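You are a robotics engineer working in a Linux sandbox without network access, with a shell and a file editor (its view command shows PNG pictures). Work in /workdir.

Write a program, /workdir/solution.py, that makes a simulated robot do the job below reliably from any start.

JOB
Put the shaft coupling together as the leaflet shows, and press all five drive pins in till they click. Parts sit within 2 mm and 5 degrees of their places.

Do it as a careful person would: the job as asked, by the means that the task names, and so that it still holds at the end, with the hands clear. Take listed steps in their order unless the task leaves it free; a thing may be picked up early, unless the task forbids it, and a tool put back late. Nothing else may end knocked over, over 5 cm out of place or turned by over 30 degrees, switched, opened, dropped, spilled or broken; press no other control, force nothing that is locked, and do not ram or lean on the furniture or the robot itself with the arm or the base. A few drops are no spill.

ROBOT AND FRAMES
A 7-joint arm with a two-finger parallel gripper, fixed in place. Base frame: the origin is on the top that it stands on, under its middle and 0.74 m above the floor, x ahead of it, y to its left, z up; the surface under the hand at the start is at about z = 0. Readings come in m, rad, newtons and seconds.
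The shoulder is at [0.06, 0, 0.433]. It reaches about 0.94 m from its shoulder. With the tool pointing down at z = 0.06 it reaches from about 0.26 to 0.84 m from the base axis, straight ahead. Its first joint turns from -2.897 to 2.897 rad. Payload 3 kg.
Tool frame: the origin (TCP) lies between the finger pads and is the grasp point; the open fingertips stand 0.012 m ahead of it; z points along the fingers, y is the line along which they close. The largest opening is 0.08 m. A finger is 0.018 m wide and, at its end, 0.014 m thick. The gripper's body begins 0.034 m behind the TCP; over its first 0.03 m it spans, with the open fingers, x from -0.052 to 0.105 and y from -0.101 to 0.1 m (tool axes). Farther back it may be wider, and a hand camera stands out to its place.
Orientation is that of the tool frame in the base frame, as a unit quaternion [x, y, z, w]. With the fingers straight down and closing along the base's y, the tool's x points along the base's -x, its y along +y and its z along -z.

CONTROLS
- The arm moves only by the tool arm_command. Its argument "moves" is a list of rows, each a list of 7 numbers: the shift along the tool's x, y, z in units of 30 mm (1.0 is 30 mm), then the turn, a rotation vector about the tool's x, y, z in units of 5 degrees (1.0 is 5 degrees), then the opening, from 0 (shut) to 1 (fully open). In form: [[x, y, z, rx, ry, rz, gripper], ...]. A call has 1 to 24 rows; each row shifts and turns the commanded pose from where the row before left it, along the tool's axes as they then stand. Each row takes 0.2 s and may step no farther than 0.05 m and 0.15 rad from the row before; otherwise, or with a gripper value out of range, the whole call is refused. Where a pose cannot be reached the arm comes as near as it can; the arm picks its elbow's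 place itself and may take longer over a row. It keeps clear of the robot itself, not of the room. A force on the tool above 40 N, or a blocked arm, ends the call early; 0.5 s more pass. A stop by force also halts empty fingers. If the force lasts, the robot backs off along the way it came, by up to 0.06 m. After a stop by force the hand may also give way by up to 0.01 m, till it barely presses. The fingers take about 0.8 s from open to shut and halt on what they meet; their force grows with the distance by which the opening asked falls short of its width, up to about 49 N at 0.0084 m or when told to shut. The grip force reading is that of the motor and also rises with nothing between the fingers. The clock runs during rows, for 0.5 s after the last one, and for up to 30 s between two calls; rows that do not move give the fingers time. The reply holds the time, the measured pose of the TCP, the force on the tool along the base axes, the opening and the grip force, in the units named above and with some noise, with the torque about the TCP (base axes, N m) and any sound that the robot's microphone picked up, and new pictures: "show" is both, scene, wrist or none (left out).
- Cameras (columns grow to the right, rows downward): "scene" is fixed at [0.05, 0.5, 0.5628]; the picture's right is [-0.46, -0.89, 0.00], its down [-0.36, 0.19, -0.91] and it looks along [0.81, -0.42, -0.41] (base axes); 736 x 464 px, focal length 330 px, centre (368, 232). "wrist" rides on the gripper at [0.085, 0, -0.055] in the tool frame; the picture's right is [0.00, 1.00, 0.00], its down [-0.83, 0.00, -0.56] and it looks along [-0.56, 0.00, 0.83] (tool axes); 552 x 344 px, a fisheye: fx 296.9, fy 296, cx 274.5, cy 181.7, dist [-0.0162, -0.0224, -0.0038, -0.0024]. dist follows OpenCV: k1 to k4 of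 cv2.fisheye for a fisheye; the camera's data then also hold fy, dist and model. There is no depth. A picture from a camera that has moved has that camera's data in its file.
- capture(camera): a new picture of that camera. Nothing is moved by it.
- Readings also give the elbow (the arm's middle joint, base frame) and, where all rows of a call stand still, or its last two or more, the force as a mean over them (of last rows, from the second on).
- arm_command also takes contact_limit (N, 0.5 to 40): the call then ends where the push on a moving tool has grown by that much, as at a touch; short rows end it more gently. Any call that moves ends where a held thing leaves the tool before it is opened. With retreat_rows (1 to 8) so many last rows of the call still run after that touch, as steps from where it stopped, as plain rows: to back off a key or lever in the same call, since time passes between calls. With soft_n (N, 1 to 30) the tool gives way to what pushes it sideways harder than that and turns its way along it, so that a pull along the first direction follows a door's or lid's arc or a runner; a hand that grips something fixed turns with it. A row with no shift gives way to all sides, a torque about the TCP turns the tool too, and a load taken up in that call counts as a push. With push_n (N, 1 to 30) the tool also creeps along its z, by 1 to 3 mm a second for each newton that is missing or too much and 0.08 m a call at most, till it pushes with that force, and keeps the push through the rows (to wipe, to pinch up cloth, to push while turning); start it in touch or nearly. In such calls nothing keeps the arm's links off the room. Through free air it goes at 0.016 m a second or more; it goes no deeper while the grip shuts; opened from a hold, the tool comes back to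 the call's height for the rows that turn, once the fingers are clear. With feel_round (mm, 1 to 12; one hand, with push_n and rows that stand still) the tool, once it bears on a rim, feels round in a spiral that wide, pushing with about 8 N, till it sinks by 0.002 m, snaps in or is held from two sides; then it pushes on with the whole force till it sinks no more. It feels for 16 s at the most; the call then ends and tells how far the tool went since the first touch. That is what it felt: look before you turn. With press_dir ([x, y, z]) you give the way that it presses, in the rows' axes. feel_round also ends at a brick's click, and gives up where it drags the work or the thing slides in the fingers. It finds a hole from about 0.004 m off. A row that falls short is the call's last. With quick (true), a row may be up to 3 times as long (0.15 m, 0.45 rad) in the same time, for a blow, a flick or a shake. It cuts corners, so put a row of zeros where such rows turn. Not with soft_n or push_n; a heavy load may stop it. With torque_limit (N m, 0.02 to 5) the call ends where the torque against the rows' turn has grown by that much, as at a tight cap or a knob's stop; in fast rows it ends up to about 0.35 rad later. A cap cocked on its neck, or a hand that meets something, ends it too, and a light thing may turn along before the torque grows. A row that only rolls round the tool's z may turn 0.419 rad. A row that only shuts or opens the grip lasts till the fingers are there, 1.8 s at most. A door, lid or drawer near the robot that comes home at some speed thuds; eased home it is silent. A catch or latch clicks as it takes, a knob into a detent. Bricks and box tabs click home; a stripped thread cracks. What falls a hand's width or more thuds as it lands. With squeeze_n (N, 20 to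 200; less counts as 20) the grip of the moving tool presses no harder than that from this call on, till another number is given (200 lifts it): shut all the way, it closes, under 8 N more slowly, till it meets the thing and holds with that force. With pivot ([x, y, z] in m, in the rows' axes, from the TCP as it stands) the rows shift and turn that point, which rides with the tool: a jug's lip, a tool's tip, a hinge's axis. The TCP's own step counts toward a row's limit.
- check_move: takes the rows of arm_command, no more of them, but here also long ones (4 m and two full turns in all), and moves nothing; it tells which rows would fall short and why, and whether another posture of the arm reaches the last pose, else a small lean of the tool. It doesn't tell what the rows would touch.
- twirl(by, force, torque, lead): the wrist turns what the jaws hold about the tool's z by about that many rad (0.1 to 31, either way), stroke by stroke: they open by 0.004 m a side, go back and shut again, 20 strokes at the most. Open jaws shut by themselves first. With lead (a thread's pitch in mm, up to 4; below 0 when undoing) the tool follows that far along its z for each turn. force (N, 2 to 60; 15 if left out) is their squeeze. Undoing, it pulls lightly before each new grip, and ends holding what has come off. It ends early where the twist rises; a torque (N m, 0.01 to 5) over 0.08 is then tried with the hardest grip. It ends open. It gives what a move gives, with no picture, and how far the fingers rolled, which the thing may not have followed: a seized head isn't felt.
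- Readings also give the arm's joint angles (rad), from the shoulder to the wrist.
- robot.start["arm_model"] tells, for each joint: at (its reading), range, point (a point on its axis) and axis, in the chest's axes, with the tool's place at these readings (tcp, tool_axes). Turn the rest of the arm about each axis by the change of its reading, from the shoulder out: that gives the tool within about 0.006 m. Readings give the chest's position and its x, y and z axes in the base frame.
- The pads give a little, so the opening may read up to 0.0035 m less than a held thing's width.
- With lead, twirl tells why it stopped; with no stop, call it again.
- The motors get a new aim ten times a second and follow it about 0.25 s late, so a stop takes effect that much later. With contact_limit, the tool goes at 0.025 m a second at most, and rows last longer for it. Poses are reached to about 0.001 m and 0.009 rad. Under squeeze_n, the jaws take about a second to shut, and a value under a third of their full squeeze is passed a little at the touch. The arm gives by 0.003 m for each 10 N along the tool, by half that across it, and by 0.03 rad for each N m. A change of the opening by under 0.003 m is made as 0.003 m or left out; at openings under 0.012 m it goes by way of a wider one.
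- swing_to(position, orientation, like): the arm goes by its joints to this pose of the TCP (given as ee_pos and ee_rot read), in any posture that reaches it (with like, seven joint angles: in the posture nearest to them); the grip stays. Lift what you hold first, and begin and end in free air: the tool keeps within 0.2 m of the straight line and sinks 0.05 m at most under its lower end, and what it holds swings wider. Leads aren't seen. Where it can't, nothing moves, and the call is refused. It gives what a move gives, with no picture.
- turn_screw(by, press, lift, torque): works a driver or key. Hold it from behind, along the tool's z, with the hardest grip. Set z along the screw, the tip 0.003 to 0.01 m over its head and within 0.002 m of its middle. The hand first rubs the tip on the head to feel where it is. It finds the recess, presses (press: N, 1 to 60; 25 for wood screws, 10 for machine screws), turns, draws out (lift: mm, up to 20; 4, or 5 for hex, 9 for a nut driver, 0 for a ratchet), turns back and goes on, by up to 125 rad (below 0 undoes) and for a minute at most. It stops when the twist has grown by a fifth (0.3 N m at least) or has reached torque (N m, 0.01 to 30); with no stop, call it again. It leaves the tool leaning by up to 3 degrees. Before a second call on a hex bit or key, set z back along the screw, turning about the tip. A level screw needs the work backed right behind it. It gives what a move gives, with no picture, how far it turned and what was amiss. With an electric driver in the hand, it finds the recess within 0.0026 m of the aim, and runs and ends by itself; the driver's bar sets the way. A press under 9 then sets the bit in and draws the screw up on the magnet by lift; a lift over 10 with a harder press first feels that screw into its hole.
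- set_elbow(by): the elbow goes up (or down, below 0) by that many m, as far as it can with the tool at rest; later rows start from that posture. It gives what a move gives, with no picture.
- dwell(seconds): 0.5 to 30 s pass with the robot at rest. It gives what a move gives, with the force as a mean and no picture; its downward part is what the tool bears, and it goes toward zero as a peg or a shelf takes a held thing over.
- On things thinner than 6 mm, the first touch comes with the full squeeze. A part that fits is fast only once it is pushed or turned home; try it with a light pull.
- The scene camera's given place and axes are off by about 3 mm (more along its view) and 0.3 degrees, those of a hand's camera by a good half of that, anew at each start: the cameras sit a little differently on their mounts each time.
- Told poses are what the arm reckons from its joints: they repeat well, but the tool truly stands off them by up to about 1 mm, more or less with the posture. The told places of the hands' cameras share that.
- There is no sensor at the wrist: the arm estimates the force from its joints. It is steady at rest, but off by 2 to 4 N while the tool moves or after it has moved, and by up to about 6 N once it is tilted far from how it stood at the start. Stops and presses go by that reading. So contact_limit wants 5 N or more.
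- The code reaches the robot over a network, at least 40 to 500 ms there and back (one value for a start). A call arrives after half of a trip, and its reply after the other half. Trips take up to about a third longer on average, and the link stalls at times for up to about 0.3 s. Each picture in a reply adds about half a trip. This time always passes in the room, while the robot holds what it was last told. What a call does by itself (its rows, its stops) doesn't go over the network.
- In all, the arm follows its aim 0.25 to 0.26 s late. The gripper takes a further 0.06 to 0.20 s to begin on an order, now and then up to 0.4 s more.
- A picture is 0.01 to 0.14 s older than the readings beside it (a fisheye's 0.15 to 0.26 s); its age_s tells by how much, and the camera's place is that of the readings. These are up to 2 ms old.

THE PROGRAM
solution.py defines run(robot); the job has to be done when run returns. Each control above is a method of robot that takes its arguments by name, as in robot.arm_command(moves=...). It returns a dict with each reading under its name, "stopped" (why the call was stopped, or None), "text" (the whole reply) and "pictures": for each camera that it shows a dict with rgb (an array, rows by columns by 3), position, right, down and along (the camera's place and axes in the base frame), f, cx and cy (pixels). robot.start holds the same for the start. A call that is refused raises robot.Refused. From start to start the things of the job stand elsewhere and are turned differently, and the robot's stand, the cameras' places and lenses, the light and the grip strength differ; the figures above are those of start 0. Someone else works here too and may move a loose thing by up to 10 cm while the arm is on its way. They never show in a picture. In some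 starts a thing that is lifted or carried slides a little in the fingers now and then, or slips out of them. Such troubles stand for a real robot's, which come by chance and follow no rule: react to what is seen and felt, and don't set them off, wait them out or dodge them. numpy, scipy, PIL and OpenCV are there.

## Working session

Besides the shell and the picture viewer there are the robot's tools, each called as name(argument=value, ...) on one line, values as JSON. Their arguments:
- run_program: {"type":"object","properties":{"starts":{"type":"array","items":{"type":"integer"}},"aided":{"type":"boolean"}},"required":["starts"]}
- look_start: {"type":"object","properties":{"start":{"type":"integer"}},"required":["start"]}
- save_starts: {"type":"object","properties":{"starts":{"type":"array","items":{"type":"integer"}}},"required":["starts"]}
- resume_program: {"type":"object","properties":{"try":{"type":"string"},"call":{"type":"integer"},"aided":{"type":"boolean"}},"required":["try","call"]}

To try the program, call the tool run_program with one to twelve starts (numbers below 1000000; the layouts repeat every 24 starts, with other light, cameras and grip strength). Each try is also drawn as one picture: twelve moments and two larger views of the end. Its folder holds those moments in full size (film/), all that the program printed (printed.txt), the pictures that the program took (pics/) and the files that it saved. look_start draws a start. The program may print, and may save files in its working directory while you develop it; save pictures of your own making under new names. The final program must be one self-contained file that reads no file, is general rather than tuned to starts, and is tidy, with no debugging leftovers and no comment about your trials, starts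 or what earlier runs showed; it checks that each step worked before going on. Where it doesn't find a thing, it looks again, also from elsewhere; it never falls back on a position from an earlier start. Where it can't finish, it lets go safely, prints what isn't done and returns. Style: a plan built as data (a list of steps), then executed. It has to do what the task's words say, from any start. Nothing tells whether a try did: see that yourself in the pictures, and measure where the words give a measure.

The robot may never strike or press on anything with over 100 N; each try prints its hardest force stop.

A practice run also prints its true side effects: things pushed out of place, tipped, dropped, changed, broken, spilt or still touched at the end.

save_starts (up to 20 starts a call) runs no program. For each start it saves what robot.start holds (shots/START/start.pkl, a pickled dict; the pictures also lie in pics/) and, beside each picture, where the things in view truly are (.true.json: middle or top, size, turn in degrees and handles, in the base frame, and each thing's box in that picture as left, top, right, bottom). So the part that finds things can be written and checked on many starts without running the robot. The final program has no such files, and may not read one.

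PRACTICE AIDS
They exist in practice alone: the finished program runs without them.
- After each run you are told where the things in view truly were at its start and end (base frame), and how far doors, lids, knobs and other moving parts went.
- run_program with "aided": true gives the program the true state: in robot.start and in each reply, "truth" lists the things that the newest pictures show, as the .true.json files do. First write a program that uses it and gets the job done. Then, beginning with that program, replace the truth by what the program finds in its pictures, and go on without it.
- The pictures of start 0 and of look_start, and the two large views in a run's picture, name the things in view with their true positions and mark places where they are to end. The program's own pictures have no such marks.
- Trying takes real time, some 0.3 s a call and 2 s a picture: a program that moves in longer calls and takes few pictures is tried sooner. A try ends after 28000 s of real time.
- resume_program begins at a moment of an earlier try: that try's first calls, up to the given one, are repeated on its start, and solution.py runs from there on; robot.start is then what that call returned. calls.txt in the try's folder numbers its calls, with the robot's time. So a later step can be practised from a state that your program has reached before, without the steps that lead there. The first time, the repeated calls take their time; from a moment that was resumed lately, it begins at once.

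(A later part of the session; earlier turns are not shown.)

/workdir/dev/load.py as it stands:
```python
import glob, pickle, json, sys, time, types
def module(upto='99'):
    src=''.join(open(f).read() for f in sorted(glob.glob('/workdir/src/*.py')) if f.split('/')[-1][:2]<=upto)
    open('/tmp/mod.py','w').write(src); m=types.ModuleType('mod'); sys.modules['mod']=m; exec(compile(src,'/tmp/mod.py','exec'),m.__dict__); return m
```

```bash
cd /workdir && export OMP_NUM_THREADS=1 && cat dev/common.py && cat src/40_find.py
```

```text
import sys; sys.path.insert(0,'/workdir/dev')
from load import *
import numpy as np, cv2
np.set_printoptions(precision=2,suppress=True,linewidth=200)
NAMES={'leaflet':'shaft','steel':'steel','alloy':'alloy','block':'pin b','plug':'centr','bush':'buffe','pin':'drive'}
KIND={v:k for k,v in NAMES.items()}
def campose(p):
    C=np.eye(4); C[:3,3]=p['position']; u,_,v=np.linalg.svd(np.array([p['right'],p['down'],p['along']]).T); C[:3,:3]=u@v; return C
def mount(st):
    from scipy.spatial.transform import Rotation
    T=np.eye(4); T[:3,3]=st['ee_pos']; T[:3,:3]=Rotation.from_quat(st['ee_rot']).as_matrix()
    return np.linalg.inv(T)@campose(st['pictures']['wrist'])
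def overlay(m,view,things,others=(),scale=3,box=None,col=(0,255,0)):
    im=cv2.resize(view.rgb[...,::-1].copy(),None,fx=scale,fy=scale,interpolation=cv2.INTER_CUBIC); allp=[]
    for t in things:
        e=m.Edges(view,t,[o for o in others if o is not t],3); allp.append(e.pixels)
        for p in e.pixels: cv2.circle(im,tuple(np.round((p+.5)*scale-.5).astype(int).tolist()),0,col,-1)
    if box:
        c=(np.vstack(allp).mean(0)*scale).astype(int) if len(np.vstack(allp)) else np.array(im.shape[1::-1])//2
        x=np.clip(c[0]-box//2,0,im.shape[1]-box); y=np.clip(c[1]-box//2,0,im.shape[0]-box); im=im[y:y+box,x:x+box]
    return im
def sheet(ims,n,name='pics/a.png'):
    ims=list(ims)
    while len(ims)%n: ims.append(ims[0]*0)
    cv2.imwrite('/workdir/'+name,np.vstack([np.hstack(ims[i:i+n]) for i in range(0,len(ims),n)]))
class FakeRobot:
    class Refused(Exception): pass
def load_job(m,s):
    st,things,leaf,posts,inland=pickle.load(open(f'/workdir/dev/maps/map{s}.pkl','rb')); r=FakeRobot(); r.start=st; j=m.Job(r); b=j.bench
    b.things=[m.Thing(k,p) for k,p in things]; b.leaflet,b.posts,b.inland=leaf,posts,inland; j.steel=b.all('steel')[0]; return j
def draw_map(m,things,leaf,posts,S=520,label=''):
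    im=np.full((int(1.0*S),int(1.25*S),3),255,np.uint8); px=lambda p:(int((0.8-p[1])*S),int((1.0-p[0])*S))
    col={'pin':(0,0,0),'bush':(0,100,255),'plug':(0,180,200),'block':(60,140,60),'steel':(90,90,90),'alloy':(190,190,190)}
    for k,pose in things:
        sh=m.SHAPES[k]
        for part in [m.Shape(drums=[d]) for d in sh.drums] or [sh]:
            cv2.fillConvexPoly(im,cv2.convexHull(np.array([px(p) for p in m.apply(pose,part.skin())])),col[k])
    if leaf is not None: cv2.polylines(im,[cv2.convexHull(np.array([px(p) for p in m.apply(leaf,m.LEAFLET_SKIN)]))],True,(255,0,0))
    for c in posts: cv2.circle(im,px(c),int(.015*S),(0,255-int(c[2]*1000),255),1)
    cv2.polylines(im,[cv2.convexHull(np.array([px(p) for p in m.STAND.skin()]))],True,(0,0,0)); cv2.putText(im,label,(5,20),0,.7,(0,0,0)); im[0]=im[:,0]=0
    return im
class Log:
    def __init__(s,m,run):
        s.m=m; s.L=pickle.load(open(glob.glob(f'/workdir/runs/{run}*/log.pkl')[-1],'rb')); s.pics={e[1]:e for e in s.L if e[0]=='pic'}; s.fits=[e for e in s.L if e[0]=='fit']
        last=s.pics[max(s.pics)]; s.wood,s.mount=last[5],last[6]; s.cache={}
    def view(s,n):
        if n not in s.cache:
            e=s.pics[n]; p=dict(e[2]); p['rgb']=cv2.imdecode(p['rgb'],1); v=s.m.View(p,e[3],e[4],s.wood if e[5] is None else e[5],s.mount); v.truth=p['truth']; s.cache[n]=v
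        return s.cache[n]
    def case(s,f,pose=None):
        m=s.m; others=[m.Thing(k,p) for k,p,h in f[5]]; host=[o for o,x in zip(others,f[5]) if x[2]]
        return m.Thing(f[2],f[3] if pose is None else pose,m.Slot(np.eye(4),host[0]) if host else None),[s.view(n) for n in f[4]],others
    def find(s,who,n,kind=None): return [f for f in s.fits if f[1]==who and f[4][-1]==n and kind in(None,f[2])]
def dots(m,view,things,others,scale,box,cols=((0,255,0),(255,0,255))):
    im=cv2.resize(np.clip(view.rgb[...,::-1]*(110/np.median(view.rgb[...,1])),0,255).astype(np.uint8),None,fx=scale,fy=scale,interpolation=cv2.INTER_CUBIC); allp=[]
    for t,col in zip(things,cols):
        e=m.Edges(view,t,others,3); allp.append(e.pixels)
        for p in e.pixels: cv2.circle(im,tuple(np.round((p+.5)*scale-.5).astype(int).tolist()),1,col,-1)
    a=np.vstack(allp); c=((a.max(0)+a.min(0))/2*scale).astype(int) if len(a) else np.array(im.shape[1::-1])//2
    x=np.clip(c[0]-box//2,0,im.shape[1]-box); y=np.clip(c[1]-box//2,0,im.shape[0]-box); return im[y:y+box,x:x+box]
def job_from_log(m,L,e):
    r=FakeRobot(); r.start=L.L[0][1]; j=m.Job(r); b=j.bench
    b.things=[m.Thing(k,p) for k,p in e[1]]; b.leaflet,b.posts,b.inland=e[2],e[3],e[4].astype(float); j.steel=b.all('steel')[0]; return j
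def job_at(m,L,n=None,entry=None):
    """job in the state at the start of plan step n (or of the last one)"""
    d=[e[2] for e in L.L if e[0]=='state' and n in(None,e[1])][-1]
    r=FakeRobot(); r.start=dict(L.L[0][1]); r.start['joint angles']=list(d['joints']); j=m.Job(r); b=j.bench
    b.things=[m.Thing(k,p,None,dn) for k,p,dn,_ in d['things']]
    for t,(_,_,_,sl) in zip(b.things,d['things']): t.slot=sl and m.Slot(sl[0],b.things[sl[1]],*sl[2:])
    b.leaflet,b.posts,b.inland=d['leaflet'],d['posts'],d['inland'].astype(float); j.steel=b.all('steel')[0]; j.pressed=[b.things[i] for i in d['pressed']]
    return j


# ---------------------------------------------------------------------------------------------
# Finding things: colour patterns, tried wherever their colour shows in pictures from high up
# ---------------------------------------------------------------------------------------------

@dataclass
class Pattern:
    kind: str
    colour: str             # class of the points inside
    inside: np.ndarray      # in the frame of the thing's spot
    border: str             # class that the points outside have ("+...") or lack ("-...")
    outside: np.ndarray
    yaws: np.ndarray
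    spacing: float          # between the places tried
    needs: float            # least score
    rest: np.ndarray = field(default_factory=lambda: np.eye(4))   # the thing's pose on its spot

    @property
    def height(self):
        return self.inside[:, 2].mean()

    def raised(self, level):
        return replace(self, inside=self.inside + level * UP, outside=self.outside + level * UP,
                       rest=shift(z=level) @ self.rest)


def side_view(kind):
    """Points inside and around a lying part."""
    shape, inside, outside = SHAPES[kind], [], []
    for radius, z0, z1, _ in shape.drums:
        heights = np.linspace(z0 + 0.002, z1 - 0.002, max(int((z1 - z0) / 0.004), 1))
        inside.append(lattice([0], np.array([-1, 0, 1]) * (radius - 0.0028), heights))
        outside.append(lattice([0], np.array([-1, 1]) * (radius + 0.0035), heights))
    outside.append(lattice([0], [-0.004, 0, 0.004], [-0.005, shape.length + 0.005]))
    return [apply(laid_down(kind), np.vstack(points)) for points in (inside, outside)]


def round_pattern(kind, colour, inside, outside, needs, spacing=0.004):
    border = "-grey" if colour in ("pale", "dull") else "-" + colour
    return Pattern(kind, colour, np.vstack(inside), border, outside, np.zeros(1), spacing, needs)


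def lying_pattern(kind, colour, needs):
    inside, outside = side_view(kind)
    return Pattern(kind, colour, inside, "-" + colour, outside, np.arange(0, 360, 15) * DEG, 0.004, needs,
                   laid_down(kind))


def leaflet_pattern():
    def on_sheet(ys, heights):
        return np.array([[z * LEAFLET_RUN / LEAFLET_HEIGHT, y, z] for y in ys for z in heights])
    across, edge = np.linspace(-0.2, 0.2, 13), LEAFLET_HALF_WIDTH
    inside = [on_sheet(across, [0.004, 0.01]), on_sheet([-edge + 0.005, edge - 0.005], np.linspace(0.01, 0.12, 8))]
    outside = [lattice([-0.004, -0.012], across, [0]), on_sheet([-edge - 0.006, edge + 0.006], np.linspace(0, 0.06, 8))]
    return Pattern("leaflet", "pale", np.vstack(inside), "+wood", np.vstack(outside), None, 0.012, 0.5)


PATTERNS = {
    "leaflet": leaflet_pattern(),
    "steel": round_pattern("steel", "dull", [ring(0.053, STEEL_TOP, 20), ring(0.025, STEEL_TOP, 10)],
                           ring(0.063, 0.040, 20), 0.5, 0.007),
    "alloy": round_pattern("alloy", "pale", [ring(0.052, FLANGE, 20), ring(0.030, FLANGE, 10)],
                           ring(0.061, 0.008, 20), 0.5, 0.007),
    "block": Pattern("block", "bore", np.vstack([ring(0.003, BLOCK_TOP, 4, centre=c) for c in BLOCK_HOLES]), "+wood",
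                     np.vstack([ring(0.012, BLOCK_TOP, 6, centre=c) for c in BLOCK_HOLES]),
                     np.arange(0, 180, 3) * DEG, 0.004, 0.55),
    "plug": round_pattern("plug", "brass", [ring(0.017, 0.021, 12), ring(0.007, 0.036, 6)], ring(0.028, 0.02, 12), 0.6),
    "bush": round_pattern("bush", "orange", [ring(0.0085, 0.018, 12)], ring(0.018, 0.011, 12), 0.5, 0.003),
    "pin": lying_pattern("pin", "black", 0.5),
    "lying plug": lying_pattern("plug", "brass", 0.6),
    "lying bush": lying_pattern("bush", "orange", 0.5),
}


def shows_top(thing, view):
    """Whether an upright part's colour shows where its top face would be."""
    face = apply(thing.pose, ring(0.8 * thing.shape.drums[-1][0], thing.shape.length, 16))
    colour = "dull" if thing.kind == "pin" else PATTERNS[thing.kind].colour     # a pin's head is shiny
    return sample(view.classes[colour], view.project(face)).mean() > 0.6


class Search:
    """Finds things in a set of views; what has been found is blanked out for the later searches."""

    def __init__(self, views):
        self.views, self.masks = views, [view.clear.copy() for view in views]
        self.blank(STAND.skin(), 4)
        self.blank(np.vstack([ring(0.12, z, 12, centre=(0.05, 0.0)) for z in (0.1, 0.25)]), 4)

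    def blank(self, points, margin=1):
        for view, mask in zip(self.views, self.masks):
            view.cover(mask, points, margin)

    def scores(self, pattern, spots):
        """For each (x, y, yaw): how well the pattern fits, near and steep views counting most."""
        points = apply(spot(*spots.T), np.vstack([pattern.inside, pattern.outside]))
        count = len(pattern.inside)
        match, weight = np.zeros(points.shape[:2]), np.zeros(points.shape[:2])
        for view, mask in zip(self.views, self.masks):
            steep = view.eye[2] / np.hypot(view.eye[2], np.linalg.norm(spots[:, :2] - view.eye[:2], axis=1))
            near = steep > 0.55
            if near.any():
                pixels = view.project(points[near])
                seen = sample(mask, pixels) * steep[near, None] ** 6
                border = sample(view.classes[pattern.border[1:]], pixels[:, count:])
                match[near] += seen * np.hstack([sample(view.classes[pattern.colour], pixels[:, :count]),
                                                 border if pattern.border[0] == "+" else 1 - border])
                weight[near] += seen
        known = np.minimum(weight / 0.03, 1)
        agree = known * match / np.maximum(weight, 1e-9)
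        inside, outside = [(agree[:, part].sum(1) + unseen * (1 - known[:, part]).sum(1)) / known[:, part].shape[1]
                           for part, unseen in ((slice(0, count), 0.3), (slice(count, None), 0.6))]
        return inside + outside - 1

    def seeds(self, pattern):
        """Places (x, y, yaw) worth trying."""
        found = []
        for view, mask in zip(self.views, self.masks):
            likely = (view.classes[pattern.colour] > 0.5) & (mask > 0)
            if pattern.yaws is None:
                likely &= cv2.dilate(view.classes["wood"], np.ones((5, 5))) > 0.5
            pixels = view.pixels[likely]
            places = view.on_plane(pixels, 0.0 if pattern.yaws is None else pattern.height)
            yaws = np.zeros(len(pixels))
            if pattern.yaws is None:    # an edge towards the wood: it faces the way that the wood lies
                wood = cv2.GaussianBlur(view.classes["wood"], (0, 0), 5)
                slope = np.stack(np.gradient(wood)[::-1], -1)[likely]
                slope /= np.linalg.norm(slope, axis=1, keepdims=True) + 1e-9
                yaws = heading(view.on_plane(pixels + slope[:, ::-1] * [1, -1], 0.0) - places) + np.pi / 2
                yaws += np.pi * (np.cos(yaws - heading(view.on_plane(pixels - slope, 0.0) - places)) < 0)
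            near = np.linalg.norm(places[:, :2] - view.eye[:2], axis=1) < 1.3 * view.eye[2]
            found.append(np.column_stack([places[:, :2], yaws])[near])
        found = np.vstack(found)
        if pattern.kind in ("steel", "alloy", "bush", "plug") and len(found):    # their middles are hollow
            radius = np.linalg.norm(pattern.inside[:, :2], axis=1).min()
            found = np.vstack([found[::3] + offset for offset in ring(radius, 0, 4)] + [found])
        found = found[np.unique(np.round(found[:, :2] / pattern.spacing), axis=0, return_index=True)[1]]
        if pattern.yaws is None:
            return found
        return (found[:, None] + lattice([0], [0], pattern.yaws)).reshape(-1, 3)

    def climb(self, pattern, place):
        size = np.linalg.norm(pattern.inside[:, :2], axis=1).max()
        turning = pattern.yaws is None or len(pattern.yaws) > 1
        steps = lattice([0, -1, 1], [0, -1, 1], [0, -1 / size, 1 / size] if turning else [0])
        for stride in pattern.spacing * np.array([1, 1, 0.5, 0.5, 0.5, 0.25, 0.25, 0.12, 0.12]):
            scores = self.scores(pattern, place + steps * stride)
            place = place + steps[scores.argmax()] * stride
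        return scores.max(), place

    def find(self, pattern, most, allowed=lambda places: np.ones(len(places), bool)):
        """The poses of up to so many finds, the best first."""
        if most <= 0:
            return []
        seeds = self.seeds(pattern)
        seeds = seeds[allowed(seeds[:, :2])]
        finds = []
        while len(seeds) and len(finds) < most:
            scores = np.concatenate([self.scores(pattern, seeds[i:i + 4000]) for i in range(0, len(seeds), 4000)])
            order = np.argsort(-scores)[:(scores > pattern.needs - 0.35).sum()][:4000]
            if not len(order):
                break
            seeds = seeds[order]
            score, place = max((self.climb(pattern, seed) for seed in seeds[:5]), key=lambda found: found[0])
            if score < pattern.needs:
                break
            pose = spot(*place) @ pattern.rest
            self.blank(apply(pose, LEAFLET_SKIN if pattern.kind == "leaflet" else SHAPES[pattern.kind].skin()))
            finds.append(pose)
            seeds = seeds[np.linalg.norm(seeds[:, :2] - place[:2], axis=1) > 0.011]
        return finds

    def seen_as_wood(self, points):
        """For each point: whether a view sees wood behind it, and whether any view sees it at all."""
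        wood, seen = np.zeros(points.shape[:-1], bool), np.zeros(points.shape[:-1], bool)
        for view, mask in zip(self.views, self.masks):
            pixels = view.project(points)
            steep = np.linalg.norm(points[..., :2] - view.eye[:2], axis=-1) < 1.7 * (view.eye[2] - points[..., 2])
            here = steep & (sample(mask, pixels) > 0.99)
            wood |= here & (sample(view.classes["wood"], pixels) > 0.5)
            seen |= here
        return wood, seen


CELL, MAP_REACH = 0.005, 1.15
FLOOR_GRID = lattice(*[np.arange(-MAP_REACH, MAP_REACH, CELL)] * 2, [0]).reshape(round(2 * MAP_REACH / CELL), -1, 3)


def map_lookup(grid, places):
    index = np.clip(np.round((places + MAP_REACH) / CELL).astype(int), 0, len(grid) - 1)
    return grid[index[..., 0], index[..., 1]]


def bench_map(search):
    """For each cell of the map, how far it lies inside the bench's edge."""
    wood = cv2.morphologyEx(search.seen_as_wood(FLOOR_GRID)[0].astype(np.uint8), cv2.MORPH_OPEN, np.ones((9, 9)))
    contours = cv2.findContours(wood, cv2.RETR_EXTERNAL, cv2.CHAIN_APPROX_SIMPLE)[0]
    if not contours:
        raise Setback("no bench top in sight")
    bench = np.zeros_like(wood)
    cv2.fillConvexPoly(bench, cv2.convexHull(max(contours, key=cv2.contourArea)), 1)
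    return cv2.distanceTransform(bench, cv2.DIST_L2, 5) * CELL


def clutter(search, inland):
    """Whatever else stands on the bench, as posts (x, y, height): each ends where wood shows behind it."""
    wood, seen = search.seen_as_wood(FLOOR_GRID)
    covered = cv2.morphologyEx((seen & ~wood & (inland > 0.015)).astype(np.uint8), cv2.MORPH_OPEN, np.ones((2, 2)))
    cells = FLOOR_GRID[covered > 0]
    if not len(cells):
        return np.zeros((0, 3))
    levels = np.arange(0.015, 0.26, 0.015)
    free = search.seen_as_wood(cells[:, None] + lattice([0], [0], levels))[0]
    cells[:, 2] = np.where(free.any(1), levels[free.argmax(1)], levels[-1])
    cells = cells[np.argsort(-cells[:, 2])]
    return cells[np.unique(np.round(cells[:, :2] / 0.02), axis=0, return_index=True)[1]]
```

```bash
cd /workdir && cat src/10_shapes.py src/20_view.py
```

```text
"""Assembles the pin-and-bush shaft coupling in the order of its leaflet.

The wrist camera maps the bench and then measures every part, and the hole it goes into, by
fitting the part's outline to the edges in a close picture. A small planner chooses grips and arm
postures that keep clear of everything on the map. Pins lie flat, so they are picked with the hand
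leaning one way and set into a hole with it leaning the other way. Units: metres, radians, newtons.
"""
from contextlib import suppress
from dataclasses import dataclass, field, replace
from itertools import product

import cv2
import numpy as np
from scipy.spatial.transform import Rotation

DEG = np.pi / 180
UP = np.array([0.0, 0.0, 1.0])


class Setback(Exception):
    """A step didn't work out; it may be tried again after a new look."""


class Refusal(Setback):
    """The robot wouldn't take a call, and nothing moved."""


class Impasse(Setback):
    """There is no way to a posture from where the arm is."""


# ---------------------------------------------------------------------------------------------
# Poses (4 x 4 matrices, or stacks of them)
# ---------------------------------------------------------------------------------------------

def shift(x=0.0, y=0.0, z=0.0):
    x, y, z = np.broadcast_arrays(x, y, z)
    pose = np.tile(np.eye(4), x.shape + (1, 1))
    pose[..., :3, 3] = np.stack([x, y, z], -1)
    return pose


def turn(axis, angle):
    """Rotation about the x (0), y (1) or z (2) axis."""
    angle = np.asarray(angle, float)
    pose = np.tile(np.eye(4), angle.shape + (1, 1))
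    i, j = (axis + 1) % 3, (axis + 2) % 3
    pose[..., i, i] = pose[..., j, j] = np.cos(angle)
    pose[..., j, i], pose[..., i, j] = np.sin(angle), -np.sin(angle)
    return pose


def spot(x, y, yaw, z=0.0):
    return shift(x, y, z) @ turn(2, yaw)


def apply(pose, points):
    return np.asarray(points) @ np.swapaxes(pose[..., :3, :3], -1, -2) + pose[..., None, :3, 3]


def inverse(pose):
    return np.linalg.inv(pose)


def nudge(pose, change, about):
    """The pose, turned about a point by change[3:] and then shifted by change[:3]."""
    motion = np.eye(4)
    motion[:3, :3] = Rotation.from_rotvec(change[3:]).as_matrix()
    motion[:3, 3] = about + change[:3] - motion[:3, :3] @ about
    return motion @ pose


def heading(vector):
    return np.arctan2(vector[..., 1], vector[..., 0])


def wrap(angle, period=2 * np.pi):
    return (angle + period / 2) % period - period / 2


def ring(radius, z, count, phase=0.0, centre=(0.0, 0.0)):
    angle = phase + np.arange(count) * 2 * np.pi / count
    return np.stack([centre[0] + radius * np.cos(angle), centre[1] + radius * np.sin(angle),
                     np.full(count, z)], -1)


def lattice(xs, ys, zs):
    return np.array(list(product(xs, ys, zs)), float)


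# ---------------------------------------------------------------------------------------------
# Shapes. A part's origin is the middle of its lower end (a pin's tip) and z runs along its axis.
# The x axis of a coupling half points at its keyway.
# ---------------------------------------------------------------------------------------------

@dataclass
class Shape:
    drums: list = field(default_factory=list)   # stacked cylinders: (radius, from z, to z, chamfers)
    boxes: list = field(default_factory=list)   # (low corner, high corner)
    holes: list = field(default_factory=list)   # mouths: (x, y, z, radius, +1 facing up or -1 down)
    sink: float = 0.0                           # how far below its mouth a hole's edge shows
    slope: float = 0.0                          # of the axis, when the part lies on the bench
    lying_z: float = 0.0                        # height of the origin then

    @property
    def length(self):
        return self.drums[-1][2] if self.drums else self.boxes[0][1][2]

    def skin(self):
        """Points that span the shape."""
        rings = [ring(r, z, 16) for r, z0, z1, _ in self.drums for z in (z0, z1)]
        return np.vstack(rings + [lattice(*np.linspace(low, high, 5).T) for low, high in self.boxes])


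BOLT_CIRCLE = ring(0.040, 0.0, 5)[:, :2]
BLOCK_HOLES = np.stack([np.arange(-2, 3) * 0.052, np.zeros(5)], -1)
STEEL_TOP, POCKET_FLOOR, COLLAR_TOP, SPIGOT, FLANGE, BLOCK_TOP = 0.046, 0.030, 0.050, 0.018, 0.012, 0.026
LEAFLET_HALF_WIDTH, LEAFLET_HEIGHT, LEAFLET_RUN, LEAFLET_DEPTH = 0.21, 0.265, 0.150, 0.193

SHAPES = {
    "steel": Shape(drums=[(0.030, 0.0, 0.0265, (0.0, 0.0)), (0.056, 0.0265, STEEL_TOP, (0.0003, 0.0003))], sink=0.0008,
                   holes=[(0, 0, STEEL_TOP, 0.0142, 1)] + [(x, y, STEEL_TOP, 0.01145, 1) for x, y in BOLT_CIRCLE]),
    "alloy": Shape(drums=[(0.056, 0.0, FLANGE, (0.0007, 0.0007)), (0.0231, FLANGE, 0.0382, (0.0, 0.0007))], sink=0.0004,
                   holes=[(0, 0, 0.0382, 0.0141, 1)] + [(x, y, FLANGE, 0.0062, 1) for x, y in BOLT_CIRCLE]),
    "plug": Shape(drums=[(0.014, 0.0, 0.018, (0.0013, 0.0)), (0.0208, 0.018, 0.022, (0.0003, 0.0003)),
                         (0.014, 0.022, 0.040, (0.0, 0.0013))], slope=0.38, lying_z=0.0125),
    "bush": Shape(drums=[(0.0109, 0.0, 0.0201, (0.0013, 0.0013))], sink=0.0011, lying_z=0.011,
                  holes=[(0, 0, 0.0201, 0.0061, 1), (0, 0, 0.0, 0.0061, -1)]),
    "pin": Shape(drums=[(0.0058, 0.0, 0.032, (0.0016, 0.0)), (0.0087, 0.032, 0.043, (0.0004, 0.0007))],
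                 slope=0.098, lying_z=0.0057),
    "block": Shape(boxes=[((-0.136, -0.032, 0.0), (0.136, 0.032, BLOCK_TOP))],
                   holes=[(x, y, BLOCK_TOP, 0.0065, 1) for x, y in BLOCK_HOLES]),
}
STAND = Shape(boxes=[((-0.19, -0.145, 0.068), (0.152, 0.222, 0.10))])
LEAFLET_SKIN = np.array([[x, y * LEAFLET_HALF_WIDTH, z] for y in np.linspace(-1, 1, 9) for x, z in
                         [(0, 0), (LEAFLET_RUN / 2, LEAFLET_HEIGHT / 2), (LEAFLET_RUN, LEAFLET_HEIGHT),
                          (LEAFLET_DEPTH, 0)]])


def laid_down(kind):
    """Pose of a lying part in the frame of its spot: its middle over the origin, its top end towards +x."""
    shape = SHAPES[kind]
    return shift(-shape.length / 2 * np.cos(shape.slope), 0, shape.lying_z) @ turn(1, np.pi / 2 - shape.slope)


@dataclass(eq=False)
class Thing:
    kind: str
    pose: np.ndarray
    slot: "Slot" = None     # what it sits in; None if it is loose
    done: bool = False
    floor: float = 0.0      # height of what it has fallen on

    @property
    def host(self):
        return self.slot.host if self.slot else None

    @property
    def shape(self):
        return SHAPES[self.kind]

    @property
    def middle(self):
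        return self.pose[:3, 3] + self.pose[:3, 2] * self.shape.length / 2

    @property
    def lying(self):
        return abs(self.pose[2, 2]) < 0.7

    @property
    def leaning(self):
        return self.lying and abs(self.pose[2, 2] - np.sin(self.shape.slope)) > 0.1

    @property
    def on_its_head(self):
        return self.pose[2, 2] <= -0.7

    @property
    def yaw(self):
        return heading(self.pose[:3, 2 if self.lying else 0])

    def rests(self):
        """Poses in which it may have come to rest about here; it may lean into a hole, a pin also on a neighbour."""
        here, rise = shift(*self.middle[:2], self.floor), -0.012 if self.floor else 0.020
        yaws = np.arange(0, {"bush": 180, "alloy": 0}.get(self.kind, 360), 20) * DEG
        leans = np.array([0, -25, 25] if self.floor or self.kind == "pin" else [0]) * DEG
        lying = [here @ spot(0, 0, yaw, rise * abs(lean)) @ turn(1, lean) @ laid_down(self.kind)
                 for yaw, lean in product(yaws, leans)]
        upright = shift(z=self.shape.length) @ turn(0, np.pi) if self.kind == "pin" else turn(2, self.yaw)
        return lying + [here @ upright]


def shadowed(shape, eye, points, grow):
    """Which points the shape hides from the eye (all in the shape's frame)."""
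    rays = points - eye
    rays = np.where(np.abs(rays) < 1e-9, 1e-9, rays)
    hidden = np.zeros(len(points), bool)
    for radius, z0, z1, chamfers in shape.drums:
        slim = grow - (max(chamfers) if grow < 0 else 0)
        a, b = (rays[:, :2] ** 2).sum(1), rays[:, :2] @ eye[:2]
        root = b * b - a * (eye[:2] @ eye[:2] - (radius + slim) ** 2)
        span = np.sqrt(np.maximum(root, 0))
        ends = np.sort(np.stack([z0 - grow - eye[2], z1 + grow - eye[2]])[:, None] / rays[:, 2], 0)
        enter, leave = np.maximum((-b - span) / a, ends[0]), np.minimum((-b + span) / a, ends[1])
        hidden |= (root > 0) & (np.maximum(enter, 0) < np.minimum(leave, 1))
    for low, high in shape.boxes:
        ends = np.sort(np.stack([np.array(low) - grow - eye, np.array(high) + grow - eye])[:, None] / rays, 0)
        hidden |= np.maximum(ends[0].max(1), 0) < np.minimum(ends[1].min(1), 1)
    return hidden


def outline(shape, eye):
    """Points and tangents of the silhouette and the holes' mouths, seen from the eye (shape's frame)."""
    points, tangents = [], []

    def add_rim(radius, z, centre, wanted):
        count = int(np.clip(radius * 4000, 28, 120))
        rim, outward = ring(radius, z, count, centre=centre), ring(1.0, 0.0, count)
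        keep = wanted(((eye - rim) * outward).sum(1), eye[2] - z)
        points.append(rim[keep])
        tangents.append(np.cross(UP, outward[keep]))

    for radius, z0, z1, chamfers in shape.drums:
        for z, sign, chamfer in ((z0, -1, chamfers[0]), (z1, 1, chamfers[1])):
            if chamfer:
                add_rim(radius - chamfer, z, (0, 0), lambda out, up: sign * up * (out + sign * up) < 0)
                add_rim(radius, z - sign * chamfer, (0, 0), lambda out, up: out * (out + sign * up) < 0)
        distance = np.hypot(*eye[:2])
        if distance > radius * 1.3:
            heights = np.arange(z0 + 0.002, z1 - 0.0015, 0.0015)
            for angle in heading(eye) + np.array([-1, 1]) * np.arccos(radius / distance):
                points.append(lattice([radius * np.cos(angle)], [radius * np.sin(angle)], heights).reshape(-1, 3))
                tangents.append(np.tile(UP, (len(heights), 1)))
    outer = sum(map(len, points))
    for x, y, z, radius, facing in shape.holes:
        add_rim(radius, z, (x, y), lambda out, up: np.full(len(out), facing * up > 0.012))
    points, tangents = np.vstack(points), np.vstack(tangents)
    seen = ~shadowed(shape, eye, points, -0.0002)
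    points[outer:, 2] -= np.copysign(shape.sink, eye[2])
    return points[seen], tangents[seen]


# ---------------------------------------------------------------------------------------------
# Pictures
# ---------------------------------------------------------------------------------------------

def log_colour(rgb):
    """Redness, yellowness and brightness, as logarithms: exposure and colour cast only offset them."""
    red, green, blue = np.moveaxis(np.log(cv2.GaussianBlur(rgb.astype(np.float32), (0, 0), 1.0) + 3), -1, 0)
    return np.stack([red - green, green - blue, green], -1)


def wood_colour(pictures):
    """The bench top's redness and yellowness: the commonest warm colour."""
    colours = np.vstack([log_colour(p["rgb"])[::3, ::3, :2].reshape(-1, 2) for p in pictures])
    warm = colours[(colours[:, 0] > 0.05) & (colours[:, 1] > 0.25)]
    return np.median(warm if len(warm) else colours, 0)


def ramp(values, off, on):
    return np.clip((values - off) / (on - off), 0, 1).astype(np.float32)


def sample(image, pixels):
    """The image's values at any array of pixel positions."""
    flat = np.asarray(pixels, np.float32).reshape(-1, 2)
    padded = np.zeros((-(-max(len(flat), 1) // 512) * 512, 2), np.float32)
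    padded[:len(flat)] = flat
    values = cv2.remap(image, padded.reshape(-1, 512, 2), None, cv2.INTER_LINEAR)
    return values.reshape((-1,) + image.shape[2:])[:len(flat)].reshape(pixels.shape[:-1] + image.shape[2:])


class View:
    """A wrist picture with its camera model and its pixels sorted into colour classes."""

    def __init__(self, picture, tool, opening, wood, mount_error):
        self.tool, self.rgb = tool, picture["rgb"]
        left, _, right = np.linalg.svd(np.array([picture["right"], picture["down"], picture["along"]]).T)
        self.told = shift(*picture["position"])
        self.told[:3, :3] = left @ right
        self.focal = np.array([picture["f"], picture.get("fy", picture["f"])])
        self.centre = np.array([picture["cx"], picture["cy"]])
        self.bend = np.append(np.array(picture["dist"])[::-1], 1.0)
        self.remount(mount_error)

        red, yellow, bright = np.moveaxis(log_colour(self.rgb) - np.append(wood, 0), -1, 0)
        woody = ramp(np.abs(red), 0.13, 0.08) * ramp(np.abs(yellow), 0.24, 0.15)
        bright = bright - np.median(bright[woody > 0.5] if (woody > 0.5).mean() > 0.02 else bright)
        grey, dark = ramp(yellow, -0.15, -0.28), ramp(bright, -0.40, -0.70)
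        self.brightness = bright.astype(np.float32)
        self.classes = {
            "wood": woody * ramp(bright, -1.0, -0.7),
            "grey": grey,
            "pale": grey * ramp(bright, -0.15, 0.05),
            "dull": grey * ramp(bright, 0.20, 0.0),
            "black": dark * ramp(yellow, 0.02, -0.12) * ramp(red, 0.12, 0.02),
            "bore": dark * ramp(yellow, -0.18, -0.06),
            "orange": ramp(red, 0.07, 0.15) * ramp(yellow, 0.0, 0.08),
            "brass": ramp(yellow, 0.12, 0.22) * ramp(red - 0.3 * yellow, 0.13, 0.07),
        }
        mix = np.array([[0.4, 1.0, 0.5], [0.5, -1.0, 0.5], [0.1, 0.0, -1.0]], np.float32)
        self.contrast = self.rgb.astype(np.float32) @ mix / np.float32(np.median(self.rgb[..., 1]) + 10)

        rows, columns = np.indices(bright.shape)
        self.pixels = np.stack([columns, rows], -1).astype(float)
        self.clear = (np.linalg.norm((self.pixels - self.centre) / self.focal, axis=-1) < 0.97).astype(np.float32)
        self.clear[:2] = self.clear[-2:] = self.clear[:, :2] = self.clear[:, -2:] = 0
        for side in (-1, 1):
            for xs, ys, zs in (((-0.0095, 0.0095), (-0.0005, 0.0145), (-0.011, 0.012)),
                               ((-0.011, 0.012), (0.004, 0.029), (-0.045, -0.009))):
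                self.cover(self.clear, apply(tool, lattice(xs, side * (opening / 2 + np.array(ys)), zs)), 2)

    def remount(self, mount_error):
        """Allow for the way the camera sits on its mount (a shift and a turn, in the tool's axes)."""
        told = inverse(self.tool) @ self.told
        self.pose = self.tool @ nudge(told, mount_error, told[:3, 3])
        self.eye = self.pose[:3, 3]

    def project(self, points):
        local = (points - self.eye) @ self.pose[:3, :3]
        aside = np.hypot(local[..., 0], local[..., 1]) + 1e-12
        angle = np.arctan2(aside, local[..., 2])
        scale = angle * np.polyval(self.bend, np.minimum(angle, 1.1) ** 2) / aside
        return local[..., :2] * scale[..., None] * self.focal + self.centre

    def on_plane(self, pixels, z):
        """Where the pixels' rays meet the level plane at height z."""
        offset = (pixels - self.centre) / self.focal
        bent = np.linalg.norm(offset, axis=-1, keepdims=True) + 1e-12
        angle = bent
        for _ in range(6):
            angle = bent / np.polyval(self.bend, np.minimum(angle, 1.1) ** 2)
        rays = np.concatenate([offset * np.sin(angle) / bent, np.cos(angle)], -1) @ self.pose[:3, :3].T
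        return self.eye + rays * (z - self.eye[2]) / np.minimum(rays[..., 2:], -1e-3)

    def cover(self, mask, points, margin):
        """Blank, in the mask, the patch that these points span."""
        ahead = (points - self.eye) @ self.pose[:3, 2] > 0
        if ahead.sum() >= 3:
            hull = cv2.convexHull(np.round(self.project(points[ahead])).astype(np.int32))
            cv2.fillConvexPoly(mask, hull, 0)
            cv2.polylines(mask, [hull], True, 0, 2 * margin)
```

```bash
cd /workdir && cat src/30_fit.py src/50_arm.py
```

```text
# ---------------------------------------------------------------------------------------------
# Fine measurement: fitting a thing's outline to the edges in close pictures
# ---------------------------------------------------------------------------------------------

EDGE_STEP = 0.5     # pixels between samples across an edge
EDGE_FLOOR = 0.035  # contrast per pixel below which there is no edge
MOUNT_DOUBT = np.array([0.003] * 3 + [0.2 * DEG] * 3)


class Edges:
    """A thing's visible outline in one view, with the picture's edge strength across it."""

    def __init__(self, view, thing, others, reach):
        local, tangents = outline(thing.shape, apply(inverse(thing.pose), [view.eye])[0])
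        points, tangents = apply(thing.pose, local), tangents @ thing.pose[:3, :3].T
        seen = sample(view.clear, view.project(points)) > 0.99
        for other in others:
            back = inverse(other.pose)
            grow = -0.0005 if other is thing.host else 0.0007
            seen &= ~shadowed(other.shape, apply(back, [view.eye])[0], apply(back, points), grow)
        self.points, tangents = points[seen], tangents[seen]
        self.pixels = view.project(self.points)
        along = view.project(self.points + 1e-4 * tangents) - self.pixels
        along /= np.linalg.norm(along, axis=1, keepdims=True) + 1e-12
        across = along[:, ::-1] * [1, -1]
        # Pixels by which the outline moves across itself, per metre that a point moves.
        self.gain = np.stack([((view.project(self.points + 1e-5 * axis) - self.pixels) * across).sum(1) / 1e-5
                              for axis in np.eye(3)], -1)
        self.offsets = np.arange(-reach, reach + 0.01, EDGE_STEP)
        steps = np.arange(-reach - 1, reach + 1.01, EDGE_STEP)
        line = self.pixels[:, None] + steps[:, None] * across[:, None]
        profile = sum(sample(view.contrast, line + side * along[:, None]) for side in (-1.5, -0.5, 0.5, 1.5)) / 4
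        slope = (profile[:, 4:] - profile[:, :-4] + profile[:, 3:-1] - profile[:, 1:-3]) / 3
        self.strength = np.linalg.norm(slope, axis=-1)

    def jacobian(self, about, axes):
        """Pixels of motion across the outline per shift along, and turn about, the given axes."""
        return np.hstack([self.gain @ axes, np.cross(self.points - about, self.gain) @ axes])

    def nearest(self, spread):
        """Offset of the likeliest edge from each outline point, and how much to trust it."""
        power, rows = self.strength, np.arange(len(self.points))
        peak = (power[:, 1:-1] >= power[:, :-2]) & (power[:, 1:-1] > power[:, 2:])
        merit = peak * power[:, 1:-1] * np.exp(-0.5 * (self.offsets[1:-1] / spread) ** 2)
        best = merit.argmax(1) + 1
        before, top, after = power[rows, best - 1], power[rows, best], power[rows, best + 1]
        fraction = np.clip(0.5 * (after - before) / np.maximum(2 * top - before - after, 1e-9), -0.5, 0.5)
        return self.offsets[best] + EDGE_STEP * fraction, peak.any(1) * ramp(top, EDGE_FLOOR, 3 * EDGE_FLOOR)


def vote(thing, view, others, axes, search):
    """The pose, within the search ranges, at which most of the outline lies on edges."""
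    distance = np.linalg.norm(thing.middle - view.eye)
    reach = int(np.clip(1.5 * view.focal[0] * np.max(search[:3]) / distance, 6, 36))
    edges = Edges(view, thing, others, reach)
    if len(edges.points) < 12:
        return thing.pose
    jacobian = edges.jacobian(thing.middle, axes)
    counts = np.clip(search * np.sqrt((jacobian ** 2).mean(0)) / 1.2, 0, 9).round().astype(int)
    changes = np.array(list(product(*[np.linspace(-s, s, 2 * n + 1) if n else [0.0] for s, n in zip(search, counts)])))
    index = np.clip(np.round((changes @ jacobian.T + reach) / EDGE_STEP).astype(int), 0, len(edges.offsets) - 1)
    merit = np.sqrt(np.minimum(edges.strength, 0.3))[np.arange(len(edges.points)), index].mean(1)
    best = changes[np.argmax(merit * (1 - 0.03 * ((changes / np.maximum(search, 1e-9)) ** 2).sum(1)))]
    return nudge(thing.pose, np.append(axes @ best[:3], axes @ best[3:]), thing.middle)


def fit(thing, views, others, doubt, axes=np.eye(3), search=None, mount_error=None):
    """Fit a copy of the thing to the views. Returns its pose and the share of its outline that was found.

    doubt is how far the pose may be off (standard deviations of shifts along and turns about the
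    axes). With mount_error, that array is fitted too, in place.
    """
    trial = Thing(thing.kind, thing.pose, thing.slot)
    if search is not None:
        trial.pose = vote(trial, views[0], others, axes, np.array(search))
    doubt = np.maximum(np.append(doubt, np.zeros(6) if mount_error is None else MOUNT_DOUBT), 1e-7)
    support = 0.0
    for spread in (3.0, 2.5, 2.0, 1.5, 1.2, 1.2, 1.2) if mount_error is None else np.linspace(4, 1.2, 10):
        rows, offsets, trust = [], [], []
        for view in views:
            edges = Edges(view, trial, others, int(2 * spread + 1))
            offset, weight = edges.nearest(spread)
            rows.append(np.hstack([edges.jacobian(trial.middle, axes), -edges.jacobian(view.eye, view.tool[:3, :3])]))
            offsets.append(offset)
            trust.append(weight)
        rows, offsets, trust = np.vstack(rows) * doubt, np.concatenate(offsets), np.concatenate(trust)
        if len(offsets) < 12:
            return thing.pose, 0.0
        support = float(np.mean((trust > 0) & (np.abs(offsets) < 1.3)))
        turned = Rotation.from_matrix(trial.pose[:3, :3] @ thing.pose[:3, :3].T).as_rotvec()
        drift = np.concatenate([(trial.middle - thing.middle) @ axes, turned @ axes,
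                                np.zeros(6) if mount_error is None else mount_error]) / doubt
        drift[doubt <= 1e-7] = 0
        step = np.zeros(12)
        for _ in range(4):
            weight = trust / (1 + ((offsets - rows @ step) / (0.5 * spread)) ** 2) / 1.5 ** 2
            step = np.linalg.solve((rows.T * weight) @ rows + np.eye(12), (rows.T * weight) @ offsets - drift)
        step *= doubt
        trial.pose = nudge(trial.pose, np.append(axes @ step[:3], axes @ step[3:6]), trial.middle)
        if mount_error is not None:
            mount_error += step[6:]
            for view in views:
                view.remount(mount_error)
    return trial.pose, support


def bolt_circle_turn(thing, views):
    """By how much, within a tenth of a turn, a coupling half's holes are turned from where they are thought."""
    top, total = thing.shape.holes[-1][2], 0j
    for view in views:
        face, circle = (view.project(apply(thing.pose, ring(radius, top, 180))) for radius in (0.054, 0.040))
        plain = np.median(sample(view.contrast, face), 0)
        unlike = np.linalg.norm(sample(view.contrast, circle) - plain, axis=1)
        seen = sample(view.clear, circle)
        unlike -= np.average(unlike, weights=seen + 1e-6)
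        total += (seen * unlike * np.exp(5j * np.arange(180) * 2 * DEG)).sum()
    return np.angle(total) / 5


def keyway(thing, views):
    """The turn from a coupling half's x axis to its keyway, a dark notch in the bore; None if in doubt."""
    top, turns = thing.shape.holes[0][2], np.arange(5) * 72 * DEG
    notches = apply(thing.pose @ turn(2, turns), lattice([0.0156, 0.0162, 0.0168], [-0.002, 0, 0.002], [top]))
    shades = np.mean([sample(view.brightness, view.project(notches)).mean(1) for view in views], 0)
    darkest, next_darkest = np.sort(shades)[:2]
    return turns[shades.argmin()] if next_darkest - darkest > 0.2 else None


# ---------------------------------------------------------------------------------------------
# The arm
# ---------------------------------------------------------------------------------------------

FULL_OPENING = 0.08


def pointing(tilt):
    """The tool pointing down with its camera towards +x, then leaning so that the camera rises by tilt."""
    return turn(0, np.pi) @ turn(1, tilt)


def finger_drop(tilt):
    """How far the lowest corner of a finger is below the TCP."""
    return 0.012 * np.cos(tilt) + 0.009 * np.abs(np.sin(tilt))


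def gap(pose, other):
    """Distance and angle between poses."""
    cosine = ((pose[..., :3, :3] * other[..., :3, :3]).sum((-1, -2)) - 1) / 2
    return np.linalg.norm(pose[..., :3, 3] - other[..., :3, 3], axis=-1), np.arccos(np.clip(cosine, -1, 1))


class Kinematics:
    """Forward and inverse kinematics for stacks of postures."""

    def __init__(self, start):
        model, chest, origin = start["arm_model"], np.array(start["chest axes"]), np.array(start["chest position"])
        self.zero, self.limits = np.array(model["at"]), np.array(model["range"])
        self.points, axes = np.array(model["point"]) @ chest + origin, np.array(model["axis"]) @ chest
        self.axes = axes / np.linalg.norm(axes, axis=1, keepdims=True)
        self.tool = shift(*(np.array(model["tcp"]) @ chest + origin))
        self.tool[:3, :3] = Rotation.from_matrix((np.array(model["tool_axes"]) @ chest).T).as_matrix()

    def forward(self, joints):
        """Tool poses, and for each joint a point on its axis and the axis."""
        turned, moved = np.tile(np.eye(3), (len(joints), 1, 1)), np.zeros((len(joints), 3))
        points, axes = [], []
        for point, axis, angle in zip(self.points, self.axes, (joints - self.zero).T):
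            points.append(turned @ point + moved)
            axes.append(turned @ axis)
            cross, angle = np.cross(np.eye(3), axis), angle[:, None, None]
            turned = turned @ (np.eye(3) + np.sin(angle) * cross + (1 - np.cos(angle)) * (cross @ cross))
            moved = points[-1] - turned @ point
        motion = shift(*moved.T)
        motion[:, :3, :3] = turned
        return motion @ self.tool, np.stack(points, 1), np.stack(axes, 1)

    def slack(self, joints):
        return np.minimum(joints - self.limits[:, 0], self.limits[:, 1] - joints)

    def solve(self, goals, joints, relax=0):
        """Postures near the given ones that reach the goals, and whether they do.

        For the first relax rounds the elbow is drawn upright and the joints away from their limits.
        """
        for index in range(relax + 10):
            tools, points, axes = self.forward(joints)
            spin = Rotation.from_matrix(goals[:, :3, :3] @ np.swapaxes(tools[:, :3, :3], 1, 2)).as_rotvec()
            error = np.hstack([goals[:, :3, 3] - tools[:, :3, 3], 0.3 * spin])
            columns = np.concatenate([np.cross(axes, tools[:, None, :3, 3] - points), 0.3 * axes], -1)
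            jacobian, wish = np.swapaxes(columns, 1, 2), np.zeros_like(joints)
            if index < relax:
                wish = np.sign(self.limits.mean(1) - joints) * np.maximum(0.45 - self.slack(joints), 0)
                wish[:, 2] -= 0.4 * joints[:, 2]
            rest = error[..., None] - jacobian @ wish[..., None]
            step = wish + (columns @ np.linalg.solve(jacobian @ columns + 3e-4 * np.eye(6), rest))[..., 0]
            step *= 0.4 / np.maximum(np.abs(step).max(1, keepdims=True), 0.4)
            joints = np.clip(joints + step, self.limits[:, 0] + 0.12, self.limits[:, 1] - 0.12)
        return joints, np.linalg.norm(error, axis=1) < 5e-4

    def guesses(self, goals):
        """A few postures per goal to start solving from, which differ in the roll of the forearm."""
        joints = np.tile([0.0, 0.4, 0.0, 1.9, 0.0, 0.9, 0.0], (len(goals), 5, 1))
        joints[..., 0] = heading(goals[:, :3, 3] - 0.2 * goals[:, :3, 2] - self.points[0])[:, None]
        joints[..., 4] = [0.0, -1.1, 1.1, -2.2, 2.2]
        joints, goals = joints.reshape(-1, 7), np.repeat(goals, 5, 0)
        left = inverse(self.forward(joints)[0]) @ goals
        roll, middle = np.arctan2(left[:, 1, 0] - left[:, 0, 1], left[:, 0, 0] + left[:, 1, 1]), self.limits[6].mean()
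        joints[:, 6] = middle + wrap(roll * np.sign(self.axes[6] @ self.tool[:3, 2]) - middle)
        return joints, goals


class Arm:
    """The robot's controls, in terms of tool poses."""

    def __init__(self, robot):
        self.robot, self.reading = robot, robot.start
        self.jaws, self.clicks = min(self.opening / FULL_OPENING, 1.0), 0

    @property
    def tool(self):
        pose = shift(*self.reading["ee_pos"])
        pose[:3, :3] = Rotation.from_quat(self.reading["ee_rot"]).as_matrix()
        return pose

    @property
    def joints(self):
        return np.array(self.reading["joint angles"])

    @property
    def opening(self):
        return self.reading["opening"]

    def call(self, control, **arguments):
        """Use a control; returns why it stopped early, if it did."""
        try:
            self.reading = getattr(self.robot, control)(**arguments)
        except self.robot.Refused as refusal:
            raise Refusal(f"{control} was refused: {refusal}") from None
        self.clicks += any("heard" in line and "snap" in line for line in self.reading["text"].splitlines())
        return self.reading["stopped"]

    def rows(self, goal, stride):
        """Rows along the straight line from the measured pose to the goal."""
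        change = inverse(self.tool) @ goal
        spin = Rotation.from_matrix(change[:3, :3]).as_rotvec()
        count = int(max(np.linalg.norm(change[:3, 3]) / stride, np.linalg.norm(spin) / 0.1)) + 1
        steps = Rotation.from_rotvec(-np.outer(np.arange(count), spin) / count).apply(change[:3, 3] / count)
        return [[*(step / 0.03).tolist(), *(spin / count / (5 * DEG)).tolist(), self.jaws] for step in steps]

    def move(self, goal, stride=0.015, **options):
        """Go straight to the goal; returns why it stopped early, if it did."""
        rows = self.rows(goal, stride)
        for first in range(0, len(rows), 24):
            if self.call("arm_command", moves=rows[first:first + 24], **options):
                break
        return self.reading["stopped"]

    def glide(self, goal, **options):
        """Go straight to the goal through what should be free air."""
        if self.move(goal, **options):
            raise Setback(f"the arm was stopped: {self.reading['stopped']}")

    def swing(self, goal, joints):
        position, orientation = goal[:3, 3].tolist(), Rotation.from_matrix(goal[:3, :3]).as_quat().tolist()
        if self.call("swing_to", position=position, orientation=orientation, like=joints.tolist()):
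            raise Setback(f"the arm was stopped: {self.reading['stopped']}")

    def rest(self, rows=1, **options):
        self.call("arm_command", moves=[[0.0] * 6 + [self.jaws]] * rows, **options)

    def sink(self, depth):
        """Aim lower than before, which pushes harder on what is in the way; returns the push, None after a stop."""
        row = [*(-self.tool[2, :3] * depth / 2 / 0.03).tolist(), 0.0, 0.0, 0.0, self.jaws]
        stopped = self.call("arm_command", moves=[row] * 2 + [[0.0] * 6 + [self.jaws]] * 2)
        return None if stopped else self.reading["ft_force"][2]

    def set_jaws(self, opening):
        if abs(opening - self.jaws * FULL_OPENING) > 0.001:
            self.jaws = opening / FULL_OPENING
            self.rest(3)

    def picture(self):
        self.rest(show="wrist")
        return self.reading["pictures"]["wrist"]
```

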